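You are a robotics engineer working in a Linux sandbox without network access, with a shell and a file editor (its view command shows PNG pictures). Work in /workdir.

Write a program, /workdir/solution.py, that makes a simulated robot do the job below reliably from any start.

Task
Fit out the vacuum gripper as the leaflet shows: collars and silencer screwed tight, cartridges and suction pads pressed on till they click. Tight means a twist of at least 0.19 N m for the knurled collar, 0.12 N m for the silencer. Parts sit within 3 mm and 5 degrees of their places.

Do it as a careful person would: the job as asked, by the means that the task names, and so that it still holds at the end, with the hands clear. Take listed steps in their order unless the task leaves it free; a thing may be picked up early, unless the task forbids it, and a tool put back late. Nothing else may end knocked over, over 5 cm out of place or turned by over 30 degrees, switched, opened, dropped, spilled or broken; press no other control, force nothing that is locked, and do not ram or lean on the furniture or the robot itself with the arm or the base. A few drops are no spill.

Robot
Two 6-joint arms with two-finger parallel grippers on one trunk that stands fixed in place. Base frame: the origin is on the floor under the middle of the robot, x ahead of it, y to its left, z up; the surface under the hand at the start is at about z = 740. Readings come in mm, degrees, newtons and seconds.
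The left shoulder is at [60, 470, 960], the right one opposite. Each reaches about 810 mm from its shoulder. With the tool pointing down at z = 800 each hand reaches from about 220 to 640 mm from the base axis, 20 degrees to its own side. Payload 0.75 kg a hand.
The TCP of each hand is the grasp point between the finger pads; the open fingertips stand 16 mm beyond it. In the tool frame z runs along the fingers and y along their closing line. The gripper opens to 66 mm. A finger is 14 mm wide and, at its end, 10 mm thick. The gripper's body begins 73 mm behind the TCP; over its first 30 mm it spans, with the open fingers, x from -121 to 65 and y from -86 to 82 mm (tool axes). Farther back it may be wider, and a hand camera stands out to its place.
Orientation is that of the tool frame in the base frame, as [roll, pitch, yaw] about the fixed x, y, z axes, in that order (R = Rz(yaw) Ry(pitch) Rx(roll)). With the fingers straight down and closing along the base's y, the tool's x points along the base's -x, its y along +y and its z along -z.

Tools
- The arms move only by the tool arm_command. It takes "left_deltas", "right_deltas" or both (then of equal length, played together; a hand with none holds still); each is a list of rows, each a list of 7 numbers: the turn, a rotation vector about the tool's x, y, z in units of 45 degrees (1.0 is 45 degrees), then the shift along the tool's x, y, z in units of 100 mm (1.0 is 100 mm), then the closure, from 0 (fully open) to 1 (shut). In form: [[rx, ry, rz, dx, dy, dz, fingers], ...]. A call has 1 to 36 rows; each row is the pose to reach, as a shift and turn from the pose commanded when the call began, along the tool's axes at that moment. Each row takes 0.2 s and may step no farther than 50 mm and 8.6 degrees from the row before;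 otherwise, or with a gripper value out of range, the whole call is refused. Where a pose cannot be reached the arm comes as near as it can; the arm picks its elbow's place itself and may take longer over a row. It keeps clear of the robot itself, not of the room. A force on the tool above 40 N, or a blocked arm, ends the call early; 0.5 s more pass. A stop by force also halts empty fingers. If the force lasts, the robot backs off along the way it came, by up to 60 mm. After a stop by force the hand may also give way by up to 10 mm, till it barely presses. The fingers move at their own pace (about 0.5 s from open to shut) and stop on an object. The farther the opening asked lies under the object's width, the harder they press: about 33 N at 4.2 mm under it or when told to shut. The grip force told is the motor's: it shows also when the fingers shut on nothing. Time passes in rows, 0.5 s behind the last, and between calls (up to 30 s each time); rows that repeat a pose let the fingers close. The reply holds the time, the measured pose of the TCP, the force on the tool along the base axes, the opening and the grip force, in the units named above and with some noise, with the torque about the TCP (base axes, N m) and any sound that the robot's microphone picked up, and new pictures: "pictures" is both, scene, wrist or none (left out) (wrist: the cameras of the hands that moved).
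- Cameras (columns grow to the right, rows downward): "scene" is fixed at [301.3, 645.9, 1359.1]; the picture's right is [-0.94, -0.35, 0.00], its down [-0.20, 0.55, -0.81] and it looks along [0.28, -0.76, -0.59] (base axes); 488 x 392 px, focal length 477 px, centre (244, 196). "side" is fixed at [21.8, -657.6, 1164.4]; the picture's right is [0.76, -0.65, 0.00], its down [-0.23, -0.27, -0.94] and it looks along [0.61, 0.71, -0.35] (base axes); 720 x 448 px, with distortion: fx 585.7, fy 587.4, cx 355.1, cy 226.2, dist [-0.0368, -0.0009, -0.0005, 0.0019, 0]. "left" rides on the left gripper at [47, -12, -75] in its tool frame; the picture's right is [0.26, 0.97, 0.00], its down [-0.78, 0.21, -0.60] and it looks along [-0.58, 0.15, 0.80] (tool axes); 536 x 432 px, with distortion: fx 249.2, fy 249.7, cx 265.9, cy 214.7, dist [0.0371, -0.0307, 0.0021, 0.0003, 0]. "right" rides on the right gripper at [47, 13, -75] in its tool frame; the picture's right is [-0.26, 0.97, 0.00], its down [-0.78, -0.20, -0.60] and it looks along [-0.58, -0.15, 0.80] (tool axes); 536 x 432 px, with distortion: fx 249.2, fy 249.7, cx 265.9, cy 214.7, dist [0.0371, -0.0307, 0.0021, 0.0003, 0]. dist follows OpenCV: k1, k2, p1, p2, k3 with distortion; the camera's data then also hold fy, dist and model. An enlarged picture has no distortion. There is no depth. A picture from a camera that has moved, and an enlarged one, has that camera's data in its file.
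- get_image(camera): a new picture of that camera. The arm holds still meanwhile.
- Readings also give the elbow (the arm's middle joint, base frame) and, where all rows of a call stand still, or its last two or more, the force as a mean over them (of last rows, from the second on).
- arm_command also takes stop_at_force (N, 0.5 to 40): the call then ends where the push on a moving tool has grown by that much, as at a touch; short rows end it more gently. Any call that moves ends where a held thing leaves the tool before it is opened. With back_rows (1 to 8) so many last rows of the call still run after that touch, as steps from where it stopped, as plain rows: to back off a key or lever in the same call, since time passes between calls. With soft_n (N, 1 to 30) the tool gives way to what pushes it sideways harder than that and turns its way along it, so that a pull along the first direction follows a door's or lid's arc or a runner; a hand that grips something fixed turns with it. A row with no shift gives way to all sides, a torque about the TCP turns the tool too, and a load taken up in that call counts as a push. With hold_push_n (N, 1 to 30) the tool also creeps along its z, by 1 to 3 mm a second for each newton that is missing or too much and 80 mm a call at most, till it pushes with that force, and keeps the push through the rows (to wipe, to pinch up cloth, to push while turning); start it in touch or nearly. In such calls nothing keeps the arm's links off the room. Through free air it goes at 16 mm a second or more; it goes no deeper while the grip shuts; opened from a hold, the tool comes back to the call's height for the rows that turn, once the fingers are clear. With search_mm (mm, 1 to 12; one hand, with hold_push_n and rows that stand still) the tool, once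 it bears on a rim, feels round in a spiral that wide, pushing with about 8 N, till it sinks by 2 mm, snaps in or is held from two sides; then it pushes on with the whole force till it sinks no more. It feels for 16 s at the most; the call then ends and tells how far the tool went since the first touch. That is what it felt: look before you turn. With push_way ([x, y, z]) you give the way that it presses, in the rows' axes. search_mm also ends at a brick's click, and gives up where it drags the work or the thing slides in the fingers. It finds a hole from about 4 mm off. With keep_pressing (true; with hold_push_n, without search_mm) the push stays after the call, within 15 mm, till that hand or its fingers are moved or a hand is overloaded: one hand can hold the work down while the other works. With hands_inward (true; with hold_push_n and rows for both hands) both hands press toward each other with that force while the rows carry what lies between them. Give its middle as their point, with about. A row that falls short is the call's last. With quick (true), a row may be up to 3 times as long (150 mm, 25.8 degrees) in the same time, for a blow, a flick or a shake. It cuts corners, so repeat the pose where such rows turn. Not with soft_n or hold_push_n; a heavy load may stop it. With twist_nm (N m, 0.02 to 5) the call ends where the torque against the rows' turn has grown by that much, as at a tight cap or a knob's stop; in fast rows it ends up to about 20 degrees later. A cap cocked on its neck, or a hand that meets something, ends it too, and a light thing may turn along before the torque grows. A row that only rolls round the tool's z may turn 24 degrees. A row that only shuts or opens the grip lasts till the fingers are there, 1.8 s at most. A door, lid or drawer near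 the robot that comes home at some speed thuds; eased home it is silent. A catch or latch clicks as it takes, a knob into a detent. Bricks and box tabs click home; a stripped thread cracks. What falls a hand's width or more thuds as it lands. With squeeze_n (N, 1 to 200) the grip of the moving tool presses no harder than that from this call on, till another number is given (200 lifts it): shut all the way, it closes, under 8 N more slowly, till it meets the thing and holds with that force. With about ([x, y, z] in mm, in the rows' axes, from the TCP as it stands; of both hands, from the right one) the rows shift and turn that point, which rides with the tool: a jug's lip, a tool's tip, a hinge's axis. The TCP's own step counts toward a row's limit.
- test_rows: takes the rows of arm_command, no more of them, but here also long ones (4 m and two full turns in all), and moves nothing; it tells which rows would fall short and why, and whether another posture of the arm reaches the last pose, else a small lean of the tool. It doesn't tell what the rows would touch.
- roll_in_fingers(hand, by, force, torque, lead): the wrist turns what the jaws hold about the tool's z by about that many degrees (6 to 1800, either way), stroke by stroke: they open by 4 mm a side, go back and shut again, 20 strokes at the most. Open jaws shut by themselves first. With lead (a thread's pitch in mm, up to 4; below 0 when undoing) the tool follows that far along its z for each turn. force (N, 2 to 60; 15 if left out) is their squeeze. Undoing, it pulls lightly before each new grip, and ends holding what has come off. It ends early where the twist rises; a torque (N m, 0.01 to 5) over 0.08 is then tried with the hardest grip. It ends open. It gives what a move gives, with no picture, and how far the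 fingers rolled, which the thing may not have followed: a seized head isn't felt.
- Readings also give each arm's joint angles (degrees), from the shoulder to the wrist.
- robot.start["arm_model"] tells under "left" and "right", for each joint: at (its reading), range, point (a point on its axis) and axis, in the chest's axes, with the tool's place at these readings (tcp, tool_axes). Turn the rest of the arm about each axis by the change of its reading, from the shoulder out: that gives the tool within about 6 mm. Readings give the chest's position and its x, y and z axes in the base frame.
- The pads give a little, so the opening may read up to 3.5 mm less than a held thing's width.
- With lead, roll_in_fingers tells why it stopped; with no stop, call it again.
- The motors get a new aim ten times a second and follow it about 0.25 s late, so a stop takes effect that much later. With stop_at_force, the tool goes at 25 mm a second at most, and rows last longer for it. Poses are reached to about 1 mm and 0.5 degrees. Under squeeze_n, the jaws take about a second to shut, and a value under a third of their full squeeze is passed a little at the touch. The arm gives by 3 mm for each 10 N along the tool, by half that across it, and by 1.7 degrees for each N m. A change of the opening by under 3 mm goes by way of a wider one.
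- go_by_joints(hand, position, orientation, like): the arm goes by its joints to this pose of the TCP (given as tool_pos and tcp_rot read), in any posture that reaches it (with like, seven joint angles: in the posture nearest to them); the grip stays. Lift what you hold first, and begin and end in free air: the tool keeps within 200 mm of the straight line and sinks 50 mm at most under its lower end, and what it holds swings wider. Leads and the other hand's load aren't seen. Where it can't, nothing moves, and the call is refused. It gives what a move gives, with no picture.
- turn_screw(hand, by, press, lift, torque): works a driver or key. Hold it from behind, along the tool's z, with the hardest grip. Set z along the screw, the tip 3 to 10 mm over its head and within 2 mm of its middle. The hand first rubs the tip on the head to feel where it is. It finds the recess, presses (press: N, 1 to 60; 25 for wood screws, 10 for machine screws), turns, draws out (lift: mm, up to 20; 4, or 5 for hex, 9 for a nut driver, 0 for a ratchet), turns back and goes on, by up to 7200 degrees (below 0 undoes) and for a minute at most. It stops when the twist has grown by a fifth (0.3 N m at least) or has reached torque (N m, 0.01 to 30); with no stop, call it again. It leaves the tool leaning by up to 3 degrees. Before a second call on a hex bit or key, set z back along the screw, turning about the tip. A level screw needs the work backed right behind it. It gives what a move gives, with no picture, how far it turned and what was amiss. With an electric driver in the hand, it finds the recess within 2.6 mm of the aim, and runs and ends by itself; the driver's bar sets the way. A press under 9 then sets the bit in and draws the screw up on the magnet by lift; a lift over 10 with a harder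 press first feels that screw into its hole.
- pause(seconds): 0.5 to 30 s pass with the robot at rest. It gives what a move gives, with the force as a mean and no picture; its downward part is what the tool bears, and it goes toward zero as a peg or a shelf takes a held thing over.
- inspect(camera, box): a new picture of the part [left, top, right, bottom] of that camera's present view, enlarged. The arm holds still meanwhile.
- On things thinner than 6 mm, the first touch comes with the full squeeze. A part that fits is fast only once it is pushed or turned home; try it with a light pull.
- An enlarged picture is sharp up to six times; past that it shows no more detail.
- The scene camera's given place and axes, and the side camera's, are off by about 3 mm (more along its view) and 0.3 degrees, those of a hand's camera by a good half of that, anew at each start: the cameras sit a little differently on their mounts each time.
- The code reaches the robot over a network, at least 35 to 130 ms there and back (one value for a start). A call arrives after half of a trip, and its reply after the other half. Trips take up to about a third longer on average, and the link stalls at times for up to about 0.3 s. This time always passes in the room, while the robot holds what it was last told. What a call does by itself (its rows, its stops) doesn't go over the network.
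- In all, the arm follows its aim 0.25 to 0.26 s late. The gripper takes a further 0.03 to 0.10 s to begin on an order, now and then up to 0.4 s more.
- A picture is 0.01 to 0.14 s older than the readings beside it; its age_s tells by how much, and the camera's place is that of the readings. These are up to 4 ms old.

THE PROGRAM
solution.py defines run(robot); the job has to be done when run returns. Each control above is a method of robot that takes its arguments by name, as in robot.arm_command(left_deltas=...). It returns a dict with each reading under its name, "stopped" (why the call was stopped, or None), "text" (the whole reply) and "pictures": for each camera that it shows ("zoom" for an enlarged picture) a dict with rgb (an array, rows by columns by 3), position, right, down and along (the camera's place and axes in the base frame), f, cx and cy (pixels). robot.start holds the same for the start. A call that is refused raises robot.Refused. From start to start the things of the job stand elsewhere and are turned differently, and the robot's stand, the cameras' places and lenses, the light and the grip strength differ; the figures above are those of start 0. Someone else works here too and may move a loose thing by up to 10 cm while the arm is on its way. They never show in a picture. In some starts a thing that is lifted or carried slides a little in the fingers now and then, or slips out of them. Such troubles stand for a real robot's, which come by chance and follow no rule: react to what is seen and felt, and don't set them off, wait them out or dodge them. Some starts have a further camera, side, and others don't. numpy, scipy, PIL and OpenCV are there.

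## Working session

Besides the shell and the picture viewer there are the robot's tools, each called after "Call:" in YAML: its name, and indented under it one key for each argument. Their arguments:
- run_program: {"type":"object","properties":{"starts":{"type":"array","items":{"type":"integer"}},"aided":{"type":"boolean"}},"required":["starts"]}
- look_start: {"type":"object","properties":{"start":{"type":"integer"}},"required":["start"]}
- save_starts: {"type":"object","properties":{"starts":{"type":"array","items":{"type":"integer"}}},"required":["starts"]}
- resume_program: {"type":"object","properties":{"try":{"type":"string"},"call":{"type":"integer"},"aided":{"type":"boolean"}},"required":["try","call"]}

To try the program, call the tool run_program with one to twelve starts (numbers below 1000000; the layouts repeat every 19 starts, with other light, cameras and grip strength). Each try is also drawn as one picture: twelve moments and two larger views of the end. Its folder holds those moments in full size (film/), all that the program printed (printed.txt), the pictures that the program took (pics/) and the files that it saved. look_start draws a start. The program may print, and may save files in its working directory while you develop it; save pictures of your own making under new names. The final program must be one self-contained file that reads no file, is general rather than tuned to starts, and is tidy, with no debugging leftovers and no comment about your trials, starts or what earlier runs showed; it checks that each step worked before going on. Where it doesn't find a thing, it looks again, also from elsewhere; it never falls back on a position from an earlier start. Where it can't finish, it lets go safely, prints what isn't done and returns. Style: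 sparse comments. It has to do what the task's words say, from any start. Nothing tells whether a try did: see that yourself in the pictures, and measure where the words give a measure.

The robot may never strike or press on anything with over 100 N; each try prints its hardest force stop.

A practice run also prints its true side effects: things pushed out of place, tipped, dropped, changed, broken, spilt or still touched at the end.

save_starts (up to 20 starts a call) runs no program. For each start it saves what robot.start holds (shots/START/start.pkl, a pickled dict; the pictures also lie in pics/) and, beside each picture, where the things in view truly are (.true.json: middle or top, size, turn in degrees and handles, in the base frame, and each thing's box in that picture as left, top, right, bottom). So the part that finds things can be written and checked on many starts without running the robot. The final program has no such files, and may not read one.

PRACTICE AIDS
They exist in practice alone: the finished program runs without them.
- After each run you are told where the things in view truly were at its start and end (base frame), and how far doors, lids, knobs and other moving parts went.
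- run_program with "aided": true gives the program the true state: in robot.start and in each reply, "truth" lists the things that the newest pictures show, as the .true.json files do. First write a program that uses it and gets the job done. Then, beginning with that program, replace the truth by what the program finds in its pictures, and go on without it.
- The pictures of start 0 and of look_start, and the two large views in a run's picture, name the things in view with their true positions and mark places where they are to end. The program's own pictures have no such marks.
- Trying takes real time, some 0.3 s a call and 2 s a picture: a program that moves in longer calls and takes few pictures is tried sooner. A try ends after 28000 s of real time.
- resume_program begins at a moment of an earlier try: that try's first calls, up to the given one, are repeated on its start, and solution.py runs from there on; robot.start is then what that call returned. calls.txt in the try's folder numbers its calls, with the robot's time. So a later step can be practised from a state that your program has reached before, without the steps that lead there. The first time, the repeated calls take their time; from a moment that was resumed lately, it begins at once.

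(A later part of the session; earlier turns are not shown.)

Call:
run_program:
  starts: [0,2,5,12,13,16,17,18]
  aided: true

```text
start 0: the program ran to its end; ended at 593 s after 157 calls; force stops 0; side effects: vac pad0 on the floor; vac pad1 on the floor; picture: runs/033_start0/film.png
truly, at the start (base frame, mm): spacer sleeve middle [654.0, 229.0, 765.0], turned 86.0 degrees; spacer sleeve middle [649.0, 169.0, 765.0], turned 86.0 degrees; spacer sleeve middle [598.0, 233.0, 765.0], turned 86.0 degrees; spacer sleeve middle [594.0, 173.0, 765.0], turned 86.0 degrees; knurled collar middle [542.0, 237.0, 760.0], turned 86.0 degrees; large suction pad middle [536.0, -201.0, 772.0], turned 79.0 degrees; knurled collar middle [538.0, 177.0, 760.0], turned 86.0 degrees; large suction pad middle [450.0, -257.0, 772.0], turned 79.0 degrees; knurled collar middle [486.0, 241.0, 760.0], turned 86.0 degrees; small suction pad middle [522.0, -272.0, 772.0], turned 79.0 degrees; knurled collar middle [482.0, 181.0, 760.0], turned 86.0 degrees; small suction pad middle [464.0, -186.0, 772.0], turned 79.0 degrees; silencer middle [612.0, -253.0, 784.0], turned 79.0 degrees; ejector cartridge middle [621.0, -206.0, 771.0], turned 79.0 degrees; filter cartridge middle [602.0, -300.0, 768.0], turned 79.0 degrees; pad board middle [533.0, -237.0, 753.0], turned -101.0 degrees
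truly, at the end (base frame, mm): spacer sleeve middle [654.0, 229.0, 765.0], turned 86.0 degrees; spacer sleeve middle [649.0, 169.0, 765.0], turned 86.0 degrees; spacer sleeve middle [598.0, 233.0, 765.0], turned 86.0 degrees; spacer sleeve middle [594.0, 173.0, 765.0], turned 86.0 degrees; knurled collar middle [542.0, 237.0, 760.0], turned 86.0 degrees; large suction pad middle [510.0, 88.0, 19.0], turned -138.0 degrees; knurled collar middle [538.0, 177.0, 760.0], turned 86.0 degrees; large suction pad middle [242.0, -80.0, 18.0], turned 120.0 degrees; knurled collar middle [486.0, 241.0, 760.0], turned 86.0 degrees; small suction pad middle [522.0, -271.0, 772.0], turned 79.0 degrees; knurled collar middle [482.0, 181.0, 760.0], turned 86.0 degrees; small suction pad middle [464.0, -186.0, 772.0], turned 79.0 degrees; silencer middle [612.0, -253.0, 784.0], turned 79.0 degrees; ejector cartridge middle [621.0, -206.0, 771.0], turned 79.0 degrees; filter cartridge middle [602.0, -300.0, 768.0], turned 79.0 degrees; brown mailer front wall middle [405.0, -670.0, 741.0], turned to 0.0 degrees (shut 90.0, open 0.0)
truly, parts that move: brown mailer front wall turns from 90 (shut) to 0 (open) degrees: 0 at the start, 0 to 0 on the way, 0 at the end

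start 2: the program ran to its end; ended at 364 s after 120 calls; force stops 0; side effects: vac pad0 on the floor; vac pad1 on the floor; picture: runs/033_start2/film.png
truly, at the start (base frame, mm): spacer sleeve middle [633.0, 230.0, 765.0], turned 69.0 degrees; spacer sleeve middle [612.0, 174.0, 765.0], turned 69.0 degrees; spacer sleeve middle [581.0, 250.0, 765.0], turned 69.0 degrees; spacer sleeve middle [560.0, 194.0, 765.0], turned 69.0 degrees; knurled collar middle [529.0, 270.0, 760.0], turned 69.0 degrees; large suction pad middle [567.0, -156.0, 772.0], turned 101.0 degrees; knurled collar middle [507.0, 214.0, 760.0], turned 69.0 degrees; large suction pad middle [508.0, -241.0, 772.0], turned 101.0 degrees; knurled collar middle [476.0, 290.0, 760.0], turned 69.0 degrees; small suction pad middle [581.0, -226.0, 772.0], turned 101.0 degrees; knurled collar middle [455.0, 234.0, 760.0], turned 69.0 degrees; small suction pad middle [494.0, -170.0, 772.0], turned 101.0 degrees; silencer middle [656.0, -174.0, 784.0], turned 101.0 degrees; ejector cartridge middle [647.0, -127.0, 771.0], turned 101.0 degrees; filter cartridge middle [666.0, -221.0, 768.0], turned 101.0 degrees; brown mailer front wall middle [405.0, -670.0, 741.0], turned to 0.0 degrees (shut 90.0, open 0.0)
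truly, at the end (base frame, mm): spacer sleeve middle [633.0, 230.0, 765.0], turned 69.0 degrees; spacer sleeve middle [612.0, 174.0, 765.0], turned 69.0 degrees; spacer sleeve middle [581.0, 250.0, 765.0], turned 69.0 degrees; spacer sleeve middle [560.0, 194.0, 765.0], turned 69.0 degrees; knurled collar middle [529.0, 270.0, 760.0], turned 69.0 degrees; large suction pad middle [-33.0, -1486.0, 18.0], turned 82.0 degrees; knurled collar middle [507.0, 214.0, 760.0], turned 69.0 degrees; large suction pad middle [-172.0, -915.0, 19.0], turned -31.0 degrees; knurled collar middle [476.0, 290.0, 760.0], turned 69.0 degrees; small suction pad middle [581.0, -226.0, 772.0], turned 101.0 degrees; knurled collar middle [455.0, 234.0, 760.0], turned 69.0 degrees; small suction pad middle [494.0, -170.0, 772.0], turned 101.0 degrees; silencer middle [656.0, -174.0, 784.0], turned 101.0 degrees; ejector cartridge middle [647.0, -127.0, 771.0], turned 101.0 degrees; filter cartridge middle [666.0, -221.0, 768.0], turned 101.0 degrees; brown mailer front wall middle [405.0, -670.0, 741.0], turned to 0.0 degrees (shut 90.0, open 0.0)
truly, parts that move: brown mailer front wall turns from 90 (shut) to 0 (open) degrees: 0 at the start, 0 to 0 on the way, 0 at the end

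start 5: the program ran to its end; ended at 527 s after 183 calls; force stops 0; side effects: vac pad0 on the floor; picture: runs/033_start5/film.png
truly, at the start (base frame, mm): spacer sleeve middle [576.0, 223.0, 765.0], turned 88.0 degrees; spacer sleeve middle [574.0, 163.0, 765.0], turned 88.0 degrees; spacer sleeve middle [520.0, 225.0, 765.0], turned 88.0 degrees; spacer sleeve middle [518.0, 165.0, 765.0], turned 88.0 degrees; knurled collar middle [464.0, 226.0, 760.0], turned 88.0 degrees; large suction pad middle [585.0, -208.0, 772.0], turned 88.0 degrees; knurled collar middle [462.0, 167.0, 760.0], turned 88.0 degrees; large suction pad middle [508.0, -277.0, 772.0], turned 88.0 degrees; knurled collar middle [408.0, 228.0, 760.0], turned 88.0 degrees; small suction pad middle [582.0, -280.0, 772.0], turned 88.0 degrees; knurled collar middle [406.0, 168.0, 760.0], turned 88.0 degrees; small suction pad middle [511.0, -205.0, 772.0], turned 88.0 degrees; silencer middle [668.0, -247.0, 784.0], turned 88.0 degrees; ejector cartridge middle [669.0, -199.0, 771.0], turned 88.0 degrees; filter cartridge middle [666.0, -295.0, 768.0], turned 88.0 degrees; brown mailer front wall middle [405.0, -670.0, 741.0], turned to 0.0 degrees (shut 90.0, open 0.0)
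truly, at the end (base frame, mm): spacer sleeve middle [576.0, 223.0, 765.0], turned 88.0 degrees; spacer sleeve middle [574.0, 163.0, 765.0], turned 88.0 degrees; spacer sleeve middle [520.0, 225.0, 765.0], turned 88.0 degrees; spacer sleeve middle [518.0, 165.0, 765.0], turned 88.0 degrees; knurled collar middle [464.0, 226.0, 760.0], turned 88.0 degrees; large suction pad middle [-1075.0, -1171.0, 19.0], turned -78.0 degrees; knurled collar middle [462.0, 167.0, 760.0], turned 88.0 degrees; large suction pad middle [391.0, -130.0, 758.0], turned 16.0 degrees; knurled collar middle [408.0, 228.0, 760.0], turned 88.0 degrees; small suction pad middle [582.0, -280.0, 772.0], turned 88.0 degrees; knurled collar middle [406.0, 168.0, 760.0], turned 88.0 degrees; small suction pad middle [511.0, -206.0, 772.0], turned 88.0 degrees; silencer middle [667.0, -248.0, 784.0], turned 88.0 degrees; ejector cartridge middle [669.0, -200.0, 771.0], turned 88.0 degrees; filter cartridge middle [665.0, -295.0, 768.0], turned 88.0 degrees; brown mailer front wall middle [405.0, -670.0, 741.0], turned to 0.0 degrees (shut 90.0, open 0.0)
truly, parts that move: brown mailer front wall turns from 90 (shut) to 0 (open) degrees: 0 at the start, 0 to 0 on the way, 0 at the end

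start 12: the program ran to its end; ended at 483 s after 216 calls; force stops 0; side effects: none; picture: runs/033_start12/film.png
truly, at the start (base frame, mm): spacer sleeve middle [546.0, 281.0, 765.0], turned 69.0 degrees; spacer sleeve middle [525.0, 225.0, 765.0], turned 69.0 degrees; spacer sleeve middle [493.0, 301.0, 765.0], turned 69.0 degrees; spacer sleeve middle [472.0, 244.0, 765.0], turned 69.0 degrees; knurled collar middle [441.0, 320.0, 760.0], turned 69.0 degrees; large suction pad middle [514.0, -95.0, 772.0], turned 67.0 degrees; knurled collar middle [420.0, 264.0, 760.0], turned 69.0 degrees; large suction pad middle [418.0, -133.0, 772.0], turned 67.0 degrees; knurled collar middle [388.0, 340.0, 760.0], turned 69.0 degrees; small suction pad middle [486.0, -162.0, 772.0], turned 67.0 degrees; knurled collar middle [367.0, 284.0, 760.0], turned 69.0 degrees; small suction pad middle [445.0, -67.0, 772.0], turned 67.0 degrees; silencer middle [577.0, -161.0, 784.0], turned 67.0 degrees; ejector cartridge middle [596.0, -116.0, 771.0], turned 67.0 degrees; filter cartridge middle [559.0, -205.0, 768.0], turned 67.0 degrees; sleeve board middle [457.0, 282.0, 750.0], turned -111.0 degrees
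truly, at the end (base frame, mm): spacer sleeve middle [546.0, 281.0, 765.0], turned 69.0 degrees; spacer sleeve middle [525.0, 225.0, 765.0], turned 69.0 degrees; spacer sleeve middle [493.0, 301.0, 765.0], turned 69.0 degrees; spacer sleeve middle [472.0, 244.0, 765.0], turned 69.0 degrees; knurled collar middle [441.0, 320.0, 760.0], turned 69.0 degrees; large suction pad middle [350.0, -59.0, 758.0], turned -79.0 degrees; knurled collar middle [420.0, 264.0, 760.0], turned 69.0 degrees; large suction pad middle [530.0, -1.0, 758.0], turned -143.0 degrees; knurled collar middle [388.0, 340.0, 760.0], turned 69.0 degrees; small suction pad middle [485.0, -163.0, 772.0], turned 68.0 degrees; knurled collar middle [367.0, 284.0, 760.0], turned 69.0 degrees; small suction pad middle [443.0, -69.0, 772.0], turned 68.0 degrees; silencer middle [576.0, -161.0, 784.0], turned 68.0 degrees; ejector cartridge middle [595.0, -116.0, 771.0], turned 68.0 degrees; filter cartridge middle [559.0, -205.0, 768.0], turned 68.0 degrees; brown mailer right front ear middle [307.0, -675.0, 741.0], turned to -0.0 degrees (shut 90.0, open 0.0)
truly, parts that move: brown mailer right front ear turns from 90 (shut) to 0 (open) degrees: -0 at the start, -0 to -0 on the way, -0 at the end; brown mailer left inner wall turns from 90 (shut) to 0 (open) degrees: -0 at the start, -0 to -0 on the way, -0 at the end

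start 13: the program ran to its end; ended at 263 s after 121 calls; force stops 0; side effects: none; picture: runs/033_start13/film.png
truly, at the start (base frame, mm): spacer sleeve middle [599.0, 285.0, 765.0], turned 120.0 degrees; spacer sleeve middle [629.0, 233.0, 765.0], turned 120.0 degrees; spacer sleeve middle [550.0, 257.0, 765.0], turned 120.0 degrees; spacer sleeve middle [580.0, 205.0, 765.0], turned 120.0 degrees; knurled collar middle [502.0, 229.0, 760.0], turned 120.0 degrees; large suction pad middle [561.0, -194.0, 772.0], turned 110.0 degrees; knurled collar middle [532.0, 177.0, 760.0], turned 120.0 degrees; large suction pad middle [516.0, -287.0, 772.0], turned 110.0 degrees; knurled collar middle [453.0, 201.0, 760.0], turned 120.0 degrees; small suction pad middle [586.0, -262.0, 772.0], turned 110.0 degrees; knurled collar middle [483.0, 149.0, 760.0], turned 120.0 degrees; small suction pad middle [492.0, -219.0, 772.0], turned 110.0 degrees; silencer middle [653.0, -200.0, 784.0], turned 110.0 degrees; ejector cartridge middle [636.0, -154.0, 771.0], turned 110.0 degrees; filter cartridge middle [669.0, -245.0, 768.0], turned 110.0 degrees; sleeve board middle [541.0, 217.0, 750.0], turned -60.0 degrees
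truly, at the end (base frame, mm): spacer sleeve middle [599.0, 285.0, 765.0], turned 120.0 degrees; spacer sleeve middle [629.0, 233.0, 765.0], turned 120.0 degrees; spacer sleeve middle [550.0, 257.0, 765.0], turned 120.0 degrees; spacer sleeve middle [580.0, 205.0, 765.0], turned 120.0 degrees; knurled collar middle [502.0, 229.0, 760.0], turned 120.0 degrees; large suction pad middle [381.0, -29.0, 758.0], turned 163.0 degrees; knurled collar middle [532.0, 177.0, 760.0], turned 120.0 degrees; large suction pad middle [392.0, -130.0, 758.0], turned -145.0 degrees; knurled collar middle [453.0, 201.0, 760.0], turned 120.0 degrees; small suction pad middle [586.0, -262.0, 772.0], turned 110.0 degrees; knurled collar middle [483.0, 149.0, 760.0], turned 120.0 degrees; small suction pad middle [492.0, -220.0, 772.0], turned 110.0 degrees; silencer middle [652.0, -200.0, 784.0], turned 110.0 degrees; ejector cartridge middle [636.0, -155.0, 771.0], turned 110.0 degrees; filter cartridge middle [669.0, -245.0, 768.0], turned 110.0 degrees; brown mailer front wall middle [406.0, -670.0, 741.0], turned to 0.0 degrees (shut 90.0, open 0.0)
truly, parts that move: brown mailer front wall turns from 90 (shut) to 0 (open) degrees: 0 at the start, 0 to 0 on the way, 0 at the end

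start 16: the program ran to its end; ended at 431 s after 203 calls; force stops 0; side effects: none; picture: runs/033_start16/film.png
truly, at the start (base frame, mm): spacer sleeve middle [582.0, 257.0, 765.0], turned 69.0 degrees; spacer sleeve middle [560.0, 201.0, 765.0], turned 69.0 degrees; spacer sleeve middle [529.0, 277.0, 765.0], turned 69.0 degrees; spacer sleeve middle [508.0, 221.0, 765.0], turned 69.0 degrees; knurled collar middle [477.0, 297.0, 760.0], turned 69.0 degrees; large suction pad middle [526.0, -101.0, 772.0], turned 62.0 degrees; knurled collar middle [455.0, 241.0, 760.0], turned 69.0 degrees; large suction pad middle [427.0, -130.0, 772.0], turned 62.0 degrees; knurled collar middle [425.0, 318.0, 760.0], turned 69.0 degrees; small suction pad middle [492.0, -165.0, 772.0], turned 62.0 degrees; knurled collar middle [403.0, 262.0, 760.0], turned 69.0 degrees; small suction pad middle [460.0, -66.0, 772.0], turned 62.0 degrees; silencer middle [584.0, -172.0, 784.0], turned 62.0 degrees; ejector cartridge middle [606.0, -129.0, 771.0], turned 62.0 degrees; filter cartridge middle [561.0, -214.0, 768.0], turned 62.0 degrees; brown mailer right front ear middle [357.0, -725.0, 741.0], turned to -0.0 degrees (shut 90.0, open 0.0)
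truly, at the end (base frame, mm): spacer sleeve middle [582.0, 257.0, 765.0], turned 69.0 degrees; spacer sleeve middle [560.0, 201.0, 765.0], turned 69.0 degrees; spacer sleeve middle [529.0, 277.0, 765.0], turned 69.0 degrees; spacer sleeve middle [508.0, 221.0, 765.0], turned 69.0 degrees; knurled collar middle [477.0, 297.0, 760.0], turned 69.0 degrees; large suction pad middle [612.0, 342.0, 758.0], turned 109.0 degrees; knurled collar middle [455.0, 241.0, 760.0], turned 69.0 degrees; large suction pad middle [673.0, -196.0, 758.0], turned -115.0 degrees; knurled collar middle [425.0, 318.0, 760.0], turned 69.0 degrees; small suction pad middle [493.0, -164.0, 772.0], turned 62.0 degrees; knurled collar middle [403.0, 262.0, 760.0], turned 69.0 degrees; small suction pad middle [460.0, -66.0, 772.0], turned 62.0 degrees; silencer middle [584.0, -172.0, 784.0], turned 62.0 degrees; ejector cartridge middle [606.0, -129.0, 771.0], turned 62.0 degrees; filter cartridge middle [561.0, -214.0, 768.0], turned 62.0 degrees; brown mailer right front ear middle [357.0, -725.0, 741.0], turned to -0.0 degrees (shut 90.0, open 0.0)
truly, parts that move: brown mailer right front ear turns from 90 (shut) to 0 (open) degrees: -0 at the start, -0 to -0 on the way, -0 at the end

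start 17: the program ran to its end; ended at 536 s after 216 calls; force stops 0; side effects: vac pad1 on the floor; picture: runs/033_start17/film.png
truly, at the start (base frame, mm): spacer sleeve middle [570.0, 211.0, 765.0], turned 81.0 degrees; spacer sleeve middle [561.0, 152.0, 765.0], turned 81.0 degrees; spacer sleeve middle [515.0, 220.0, 765.0], turned 81.0 degrees; spacer sleeve middle [506.0, 161.0, 765.0], turned 81.0 degrees; knurled collar middle [460.0, 229.0, 760.0], turned 81.0 degrees; large suction pad middle [597.0, -129.0, 772.0], turned 100.0 degrees; knurled collar middle [450.0, 169.0, 760.0], turned 81.0 degrees; large suction pad middle [536.0, -213.0, 772.0], turned 100.0 degrees; knurled collar middle [404.0, 237.0, 760.0], turned 81.0 degrees; small suction pad middle [609.0, -200.0, 772.0], turned 100.0 degrees; knurled collar middle [395.0, 178.0, 760.0], turned 81.0 degrees; small suction pad middle [524.0, -142.0, 772.0], turned 100.0 degrees; silencer middle [685.0, -151.0, 784.0], turned 100.0 degrees; ejector cartridge middle [677.0, -103.0, 771.0], turned 100.0 degrees; filter cartridge middle [694.0, -198.0, 768.0], turned 100.0 degrees; brown mailer right front ear middle [407.0, -775.0, 741.0], turned to -0.0 degrees (shut 90.0, open 0.0)
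truly, at the end (base frame, mm): spacer sleeve middle [570.0, 211.0, 765.0], turned 81.0 degrees; spacer sleeve middle [573.0, 287.0, 751.0], turned 154.0 degrees; spacer sleeve middle [515.0, 220.0, 765.0], turned 81.0 degrees; spacer sleeve middle [395.0, 21.0, 751.0], turned 99.0 degrees; knurled collar middle [460.0, 229.0, 760.0], turned 81.0 degrees; large suction pad middle [390.0, -43.0, 758.0], turned 178.0 degrees; knurled collar middle [450.0, 169.0, 760.0], turned 81.0 degrees; large suction pad middle [284.0, -24.0, 17.0], turned 98.0 degrees; knurled collar middle [404.0, 237.0, 760.0], turned 81.0 degrees; small suction pad middle [609.0, -200.0, 772.0], turned 100.0 degrees; knurled collar middle [395.0, 178.0, 760.0], turned 81.0 degrees; small suction pad middle [524.0, -142.0, 772.0], turned 100.0 degrees; silencer middle [685.0, -151.0, 784.0], turned 100.0 degrees; ejector cartridge middle [677.0, -103.0, 771.0], turned 100.0 degrees; filter cartridge middle [694.0, -198.0, 768.0], turned 100.0 degrees; brown mailer front wall middle [405.0, -670.0, 741.0], turned to 0.0 degrees (shut 90.0, open 0.0)
truly, parts that move: brown mailer right front ear turns from 90 (shut) to 0 (open) degrees: -0 at the start, -0 to -0 on the way, -0 at the end; brown mailer front wall turns from 90 (shut) to 0 (open) degrees: 0 at the start, 0 to 0 on the way, 0 at the end

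start 18: the program ran to its end; ended at 519 s after 150 calls; force stops 0; side effects: vac pad0 on the floor; vac pad1 on the floor; picture: runs/033_start18/film.png
truly, at the start (base frame, mm): spacer sleeve middle [596.0, 297.0, 765.0], turned 120.0 degrees; spacer sleeve middle [626.0, 245.0, 765.0], turned 120.0 degrees; spacer sleeve middle [548.0, 270.0, 765.0], turned 120.0 degrees; spacer sleeve middle [577.0, 218.0, 765.0], turned 120.0 degrees; knurled collar middle [499.0, 242.0, 760.0], turned 120.0 degrees; large suction pad middle [520.0, -205.0, 772.0], turned 76.0 degrees; knurled collar middle [528.0, 190.0, 760.0], turned 120.0 degrees; large suction pad middle [430.0, -257.0, 772.0], turned 76.0 degrees; knurled collar middle [450.0, 215.0, 760.0], turned 120.0 degrees; small suction pad middle [502.0, -275.0, 772.0], turned 76.0 degrees; knurled collar middle [480.0, 162.0, 760.0], turned 120.0 degrees; small suction pad middle [448.0, -187.0, 772.0], turned 76.0 degrees; silencer middle [592.0, -261.0, 784.0], turned 76.0 degrees; ejector cartridge middle [604.0, -214.0, 771.0], turned 76.0 degrees; filter cartridge middle [581.0, -307.0, 768.0], turned 76.0 degrees; sleeve board middle [538.0, 230.0, 750.0], turned -60.0 degrees
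truly, at the end (base frame, mm): spacer sleeve middle [596.0, 297.0, 765.0], turned 120.0 degrees; spacer sleeve middle [626.0, 245.0, 765.0], turned 120.0 degrees; spacer sleeve middle [548.0, 270.0, 765.0], turned 120.0 degrees; spacer sleeve middle [577.0, 218.0, 765.0], turned 120.0 degrees; knurled collar middle [499.0, 242.0, 760.0], turned 120.0 degrees; large suction pad middle [-287.0, -1016.0, 17.0], turned -32.0 degrees; knurled collar middle [528.0, 190.0, 760.0], turned 120.0 degrees; large suction pad middle [633.0, 288.0, 18.0], turned -158.0 degrees; knurled collar middle [450.0, 215.0, 760.0], turned 120.0 degrees; small suction pad middle [501.0, -276.0, 772.0], turned 76.0 degrees; knurled collar middle [480.0, 162.0, 760.0], turned 120.0 degrees; small suction pad middle [446.0, -189.0, 772.0], turned 76.0 degrees; silencer middle [591.0, -261.0, 784.0], turned 76.0 degrees; ejector cartridge middle [603.0, -214.0, 771.0], turned 76.0 degrees; filter cartridge middle [580.0, -307.0, 768.0], turned 76.0 degrees; brown mailer front wall middle [405.0, -670.0, 741.0], turned to 0.0 degrees (shut 90.0, open 0.0)
truly, parts that move: brown mailer front wall turns from 90 (shut) to 0 (open) degrees: 0 at the start, 0 to 0 on the way, 0 at the end
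```

```bash
cd /workdir; for d in runs/033_start*; do echo "== $d"; grep -E "TROUBLE|RESULT|SEARCH|found" $d/out.txt | cut -c1-200 | head -20; done; wc -l src/*
```

```text
== runs/033_start0
#39 t106 SEARCH large pad [400.5 -11.  740. ]
#80 t318   found [515.3  -8.  754.6] [0.8 0.  0.6] None [([536.0, -201.0, 772.0], 0), ([242.0, -80.0, 18.0], 180)]
#80 t318 TROUBLE there is no way to get at the large pad ['fetch', 'route', 'make_way']
#85 t337 RESULT large pad steps 0 True true knurled  [538.0, 177.0, 760.0] d[  7.8 184.8  -4.7] yaw 86.0 tilt 0
#111 t382 SEARCH large pad [400.6  19.  740. ]
#150 t574   NOT found [400.6  19.  740. ] [0. 0. 1.] None [([510.0, 88.0, 19.0], 85), ([242.0, -80.0, 18.0], 180)]
#154 t584 RESULT large pad steps 0 False true knurled  [482.0, 181.0, 760.0] d[ 81.4 162.    2. ] yaw 86.0 tilt 0
== runs/033_start12
#39 t101 SEARCH large pad [300.  -28.5 740. ]
#46 t119   found [335.2 -69.6 746.6] [-0.1 -0.8  0.6] None [([513.0, -96.0, 772.0], 0), ([331.0, -88.0, 757.0], 55)]
#80 t191 RESULT large pad steps 2 True true large su [530.0, -1.0, 758.0] d[-0.3 -2.   0. ] yaw -143.0 tilt 0
#112 t243 SEARCH large pad [300.  -28.5 740. ]
#122 t287   found [252.5  -0.3 776. ] [ 0. -0. -1.] None [([252.0, -3.0, 758.0], 180), ([530.0, -1.0, 758.0], 0)]
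#213 t475 RESULT large pad steps 6 True true large su [350.0, -59.0, 758.0] d[-0.1 -1.9  0. ] yaw -79.0 tilt 0
== runs/033_start13
#44 t116 SEARCH large pad [404.1 -27.5 740. ]
#51 t141   found [398.3  -2.9 746.6] [-0.5 -0.7  0.6] None [([561.0, -194.0, 772.0], 0), ([386.0, -13.0, 757.0], 55)]
#82 t198 RESULT large pad steps 2 True true large su [392.0, -130.0, 758.0] d[-3.9  2.7  0. ] yaw -145.0 tilt 0
#114 t250 TROUBLE the right hand cannot reach there ['line', 'joints_along', 'solve']
== runs/033_start16
#44 t113 SEARCH large pad [343.1   0.3 740. ]
#51 t138   found [303.5 -28.4 761. ] [-0.5 -0.8  0. ] None [([526.0, -101.0, 772.0], 0), ([301.0, -33.0, 759.0], 85)]
#110 t252 RESULT large pad steps 4 True true large su [673.0, -196.0, 758.0] d[7.8 8.8 0. ] yaw -115.0 tilt 0
#138 t304 SEARCH large pad [342.9  30.3 740. ]
#145 t329   found [304.4  69.7 776. ] [ 0. -0. -1.] None [([312.0, 80.0, 758.0], 180), ([673.0, -196.0, 758.0], 0)]
#200 t424 RESULT large pad steps 4 True true large su [612.0, 342.0, 758.0] d[9.5 8.4 0. ] yaw 109.0 tilt 0
== runs/033_start17
#44 t109 SEARCH large pad [399.8 -27.  740. ]
#82 t301   found [545.6  61.1 754.6] [-0.8  0.3  0.6] None [([597.0, -129.0, 772.0], 0), ([284.0, -24.0, 17.0], 55)]
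#127 t370 TROUBLE there is no way to get at the large pad ['fetch', 'route', 'make_way']
#136 t382 RESULT large pad steps 4 True true knurled  [450.0, 169.0, 760.0] d[-81.4 103.1  -4.7] yaw 81.0 tilt 0
#166 t431 SEARCH large pad [399.8  18.  740. ]
#175 t461   found [451.1  14.5 761. ] [-1.   0.3  0. ] None [([435.0, 21.0, 759.0], 85), ([284.0, -24.0, 17.0], 55)]
#213 t529 RESULT large pad steps 2 True true large su [390.0, -43.0, 758.0] d[1.1 2.5 0. ] yaw 178.0 tilt 0
== runs/033_start18
#47 t111 SEARCH large pad [398.7 -28.4 740. ]
#79 t282   NOT found [398.7 -28.4 740. ] [0. 0. 1.] None [([519.0, -205.0, 772.0], 0), ([633.0, 288.0, 18.0], 180)]
#84 t300 RESULT large pad steps 0 False true small su [448.0, -187.0, 772.0] d[  49.3 -158.6   14. ] yaw 76.0 tilt 0
#111 t347 SEARCH large pad [398.7   1.6 740. ]
#143 t500   NOT found [398.7   1.6 740. ] [0. 0. 1.] None [([-287.0, -1016.0, 17.0], 54), ([633.0, 288.0, 18.0], 180)]
#147 t510 RESULT large pad steps 0 False true knurled  [480.0, 162.0, 760.0] d[ 81.3 160.4   2. ] yaw 120.0 tilt 0
== runs/033_start2
#39 t103 SEARCH large pad [403.6  -6.4 740. ]
#71 t275   NOT found [403.6  -6.4 740. ] [0. 0. 1.] None [([567.0, -156.0, 772.0], 0), ([-172.0, -915.0, 19.0], 85)]
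#76 t295 RESULT large pad steps 0 False true small su [494.0, -170.0, 772.0] d[  90.4 -163.6   14. ] yaw 101.0 tilt 0
#109 t348 TROUBLE the right hand cannot reach there ['line', 'joints_along', 'solve']
#114 t352 TROUBLE the right hand cannot reach there ['line', 'joints_along', 'solve']
== runs/033_start5
#39 t104 SEARCH large pad [398.2  -9.5 740. ]
#48 t137   found [350.6 -66.6 776. ] [ 0. -0. -1.] None [([585.0, -208.0, 772.0], 0), ([353.0, -67.0, 758.0], 180)]
#111 t241 RESULT large pad steps 4 True true large su [391.0, -130.0, 758.0] d[ 2.6 -0.5  0. ] yaw 16.0 tilt 0
#133 t281 SEARCH large pad [398.2  20.5 740. ]
#175 t497   found [535.6 -28.2 784. ] [ 0. -0. -1.] None [([-1075.0, -1171.0, 19.0], 85), ([391.0, -130.0, 758.0], 0)]
#175 t497 TROUBLE there is no way to get at the large pad ['fetch', 'route', 'make_way']
#180 t518 RESULT large pad steps 0 True true large su [391.0, -130.0, 758.0] d[-144.6 -101.8   -8. ] yaw 16.0 tilt 0
   68 src/a_head.py
   99 src/b_shape.py
  204 src/c_model.py
  222 src/d_see.py
   48 src/e_hunt.py
  247 src/f_arm.py
  223 src/g_bench.py
  197 src/h_plan.py
   54 src/h_stray.py
  286 src/i_hand.py
  321 src/j_job.py
   10 src/y_run.py
 1979 total
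```

```bash
cd /workdir; diff -r src_029 src | head -500; cat build.sh
```

```text
diff -r src_029/c_model.py src/c_model.py
4a5
> PAD_FOOT = 8.0
31c32
<     s = Shape().cone(8, 0, 8, 11, 4).circle(8, 0, 20).cone(ridge - 5, 11, ridge - 5, 35, 0)
---
>     s = Shape().cone(PAD_FOOT, 0, PAD_FOOT, 11, 4).circle(PAD_FOOT, 0, 20).cone(ridge - 5, 11, ridge - 5, 35, 0)
106a108
>     slope: float = 0.0
123a126,131
>     @property
>     def propped(self):
>         """A pad's pose on the rim of its foot and on its first ridge."""
>         level = np.cos(self.slope * DEG)
>         return frame(rot((0, (90 - self.slope) * DEG, 0)), (-level * self.height / 2, 0, level * PAD_FOOT))
> 
133c141
<     "large pad": Part(42, 36, 15, 48, 36, 36, clicks=True),
---
>     "large pad": Part(42, 36, 15, 48, 36, 36, clicks=True, slope=34),
151c159,160
<     return ways + [(spec.lying, np.arange(0, 180 * len(ways), 15) * DEG)]
---
>     headings = np.arange(0, 180 * len(ways), 15) * DEG
>     return ways + [(spec.lying, headings)] + [(spec.propped, headings)] * bool(spec.slope)
diff -r src_029/f_arm.py src/f_arm.py
7c7
< FINE = [0, 1, 4]
---
> FINE, COARSE = [0, 1, 4], [0, 1, 2]
11a12
> STAND_FRONT, STAND_TOP = 185.0, 840.0
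18a20,23
> class DeadEnd(Trouble):
>     """A step that is not worth another try."""
> 
> 
159c164
<         """Whether T is reached with the wrist bent, clear of the trunk, and the joints clear of their ends."""
---
>         """Whether T is reached with the wrist bent, clear of trunk and stand, and the joints clear of their ends."""
163a169,171
>         x, _, z = apply(self.chain.forward(q)[0], hand_points(self.side, SPAN)[0]).T
>         if ((x < STAND_FRONT) & (z < STAND_TOP)).any():
>             return False
214c222
<         """Moves a point (tool axes) a little, by waist, shoulder and wrist alone."""
---
>         """Moves a point (tool axes) a little, by waist, shoulder and wrist alone where these can do it."""
217,218c225,226
<         by = np.zeros(6)
<         by[FINE] = np.linalg.solve(J[:, FINE], step)
---
>         by, joints = np.zeros(6), FINE if np.linalg.svd(J[:, FINE])[1][-1] > 50 else COARSE
>         by[joints] = np.linalg.solve(J[:, joints], step)
diff -r src_029/g_bench.py src/g_bench.py
8c8
<         self.fumbles, self.either_end = 0, False
---
>         self.fumbles, self.searches, self.either_end = [], 0, False
33a34,35
>         if part in self.lost:
>             self.lost.remove(part)
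38c40
<         part.either_end = PARTS[part.kind].ends_alike
---
>         part.searches, part.either_end = 0, PARTS[part.kind].ends_alike
39a42,44
> 
>     def stock(self, kind):
>         return [t for t in self.things if t.kind == kind and t.base is not self.frame]
diff -r src_029/h_plan.py src/h_plan.py
14a15,18
> def alike(A, B):
>     return np.linalg.norm(gap(A, B) * [1, 1, 1, 150, 150, 150]) < 35
> 
> 
102c106
<             cost = effort + 0.4 * max(stretch - 572, 0) + 0.5 * back
---
>             cost = effort + 0.4 * max(stretch - 572, 0) + 0.5 * back + 15 * sum(alike(T, F) for F in part.fumbles)
108c112
<                 cost += 2 * max(3 - spare, 0) + 4 * part.fumbles * max(8 - spare, 0)
---
>                 cost += 2 * max(3 - spare, 0) + 4 * len(part.fumbles) * max(8 - spare, 0)
diff -r src_029/i_hand.py src/i_hand.py
117c117
<         part.fumbles += 1
---
>         part.fumbles.append(stance.pose)
129c129
<         self.clicked, part.fumbles = False, 0
---
>         self.clicked, part.fumbles = False, []
139,141c139,141
<     def aligned(self, foot, axis=UP):
<         """The pose in which the held part lies along that axis from foot."""
<         R = rot(np.cross((self.pose @ self.hold)[:3, 2], axis)) @ self.pose[:3, :3]
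---
>     def aligned(self, foot, axis=UP, share=1.0):
>         """The pose in which the held part lies along that axis from foot, or has made that share of the turn."""
>         R = rot(share * np.cross((self.pose @ self.hold)[:3, 2], axis)) @ self.pose[:3, :3]
144,145c144,145
<     def bring(self, foot, T, axis=UP):
<         """Carries the part to just above foot."""
---
>     def bring(self, foot, T, axis=UP, shares=(1,)):
>         """Carries the part to just above foot, and aligns it by the first of the shares for which there is room."""
148c148,152
<         self.line(self.aligned(foot + UP * 14, axis), mm=8)
---
>         for share in shares:
>             T = self.aligned(foot + UP * 4, axis, share)
>             if room(self.bench, self, [T], PARTS[self.held.kind].width + GAPE) > 0 and self.at_ease(T):
>                 break
>         self.line(raised(T, 10), mm=8)
157,159c161,163
<         """Leaves the held part on the table in that pose."""
<         foot = end[:3, 3]
<         self.bring(foot, T, end[:3, 2])
---
>         """Leaves the held part on the table in about that pose."""
>         self.bring(end[:3, 3], T, end[:3, 2], (1, 0.5, 0))
>         foot = np.r_[end[:2, 3], TABLE + self.at(self.foot)[2] - extent(self.held, self.pose @ self.hold)[0]]
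166c170
<         self.let_go(flat(x, y, 0, TABLE) if standing(end) else frame(end[:3, :3], (x, y, foot[2])))
---
>         self.let_go(flat(x, y, 0, TABLE) if standing(end) else frame(end[:3, :3], (x, y, end[2, 3])))
diff -r src_029/j_job.py src/j_job.py
4a5
> SWEEPS = (0, 25, -25)
74c75
<         parts = [t for t in self.bench.things if t.kind == seat.kind and t.base is not self.bench.frame]
---
>         parts = self.bench.stock(seat.kind)
76c77
<             raise Trouble("no %s is to be found" % seat.kind)
---
>             raise DeadEnd("no %s is to be found" % seat.kind)
114c115
<         raise Trouble("there is no way to get at the %s" % wanted.kind)
---
>         raise DeadEnd("there is no way to get at the %s" % wanted.kind)
205c206,210
<     def sweep(self, point):
---
>     def park(self):
>         for hand in self.hands:
>             hand.park()
> 
>     def sweep(self, point, turn):
207c212
<         around = [point + 230 * rot(UP * a * DEG)[0] for a in range(0, 360, 60)]
---
>         around = [point + 230 * rot(UP * (a + turn) * DEG)[0] for a in range(0, 360, 60)]
209c214
<         yield self.peer(point), point, 100
---
>         yield self.peer(point, turn), point, 100
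210a216
>             self.park()
212c218
<         for turn in (40, -40):
---
>         for side in (40, -40):
214c220
<             yield self.peer(middle, turn, 200), middle, 130
---
>             yield self.peer(middle, side, 200), middle, 130
216c222
<             yield self.peer((2 * p + point) / 3), (2 * p + point) / 3, 100
---
>             yield self.peer((2 * p + point) / 3, turn), (2 * p + point) / 3, 100
220,221c226,230
<         stray = Stray(self.bench, part, seat)
<         for sight in self.sweep(part.pose[:3, 3] * [1, 1, 0] + UP * TABLE):
---
>         self.park()
>         self.bench.follow_boards()
>         stray, turn = Stray(self.bench, part, seat), SWEEPS[part.searches]
>         part.searches += 1
>         for sight in self.sweep(part.pose[:3, 3] * [1, 1, 0] + UP * TABLE, turn):
239,247c248,251
<         if self.bench.lost:
<             for hand in self.hands:
<                 hand.park()
<             self.bench.follow_boards()
<             while self.bench.lost:
<                 part = self.bench.lost.pop()
<                 if part is seat.part:
<                     seat.part = None
<                 self.search(part, seat)
---
>         if seat.part in self.bench.lost:
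>             seat.part = None
>         for part in [part for part in self.bench.lost if not part.searches]:
>             self.search(part, seat)
249a254
>         missing = [part for part in self.bench.lost if part.kind == seat.kind and part.searches < len(SWEEPS)]
251a257,258
>         elif not seat.part and missing and not self.bench.stock(seat.kind):
>             self.search(missing[0], seat)
264a272,273
>                 if upset and mishaps % 3 == 0:
>                     self.clear_hands()
268a278,279
>             except DeadEnd as why:
>                 return self.report(why)
#!/bin/bash
# usage: build.sh [extra files]
cd /workdir; cat src/[a-y]_*.py "$@" > solution.py; python3 -m py_compile solution.py && wc -l solution.py
```

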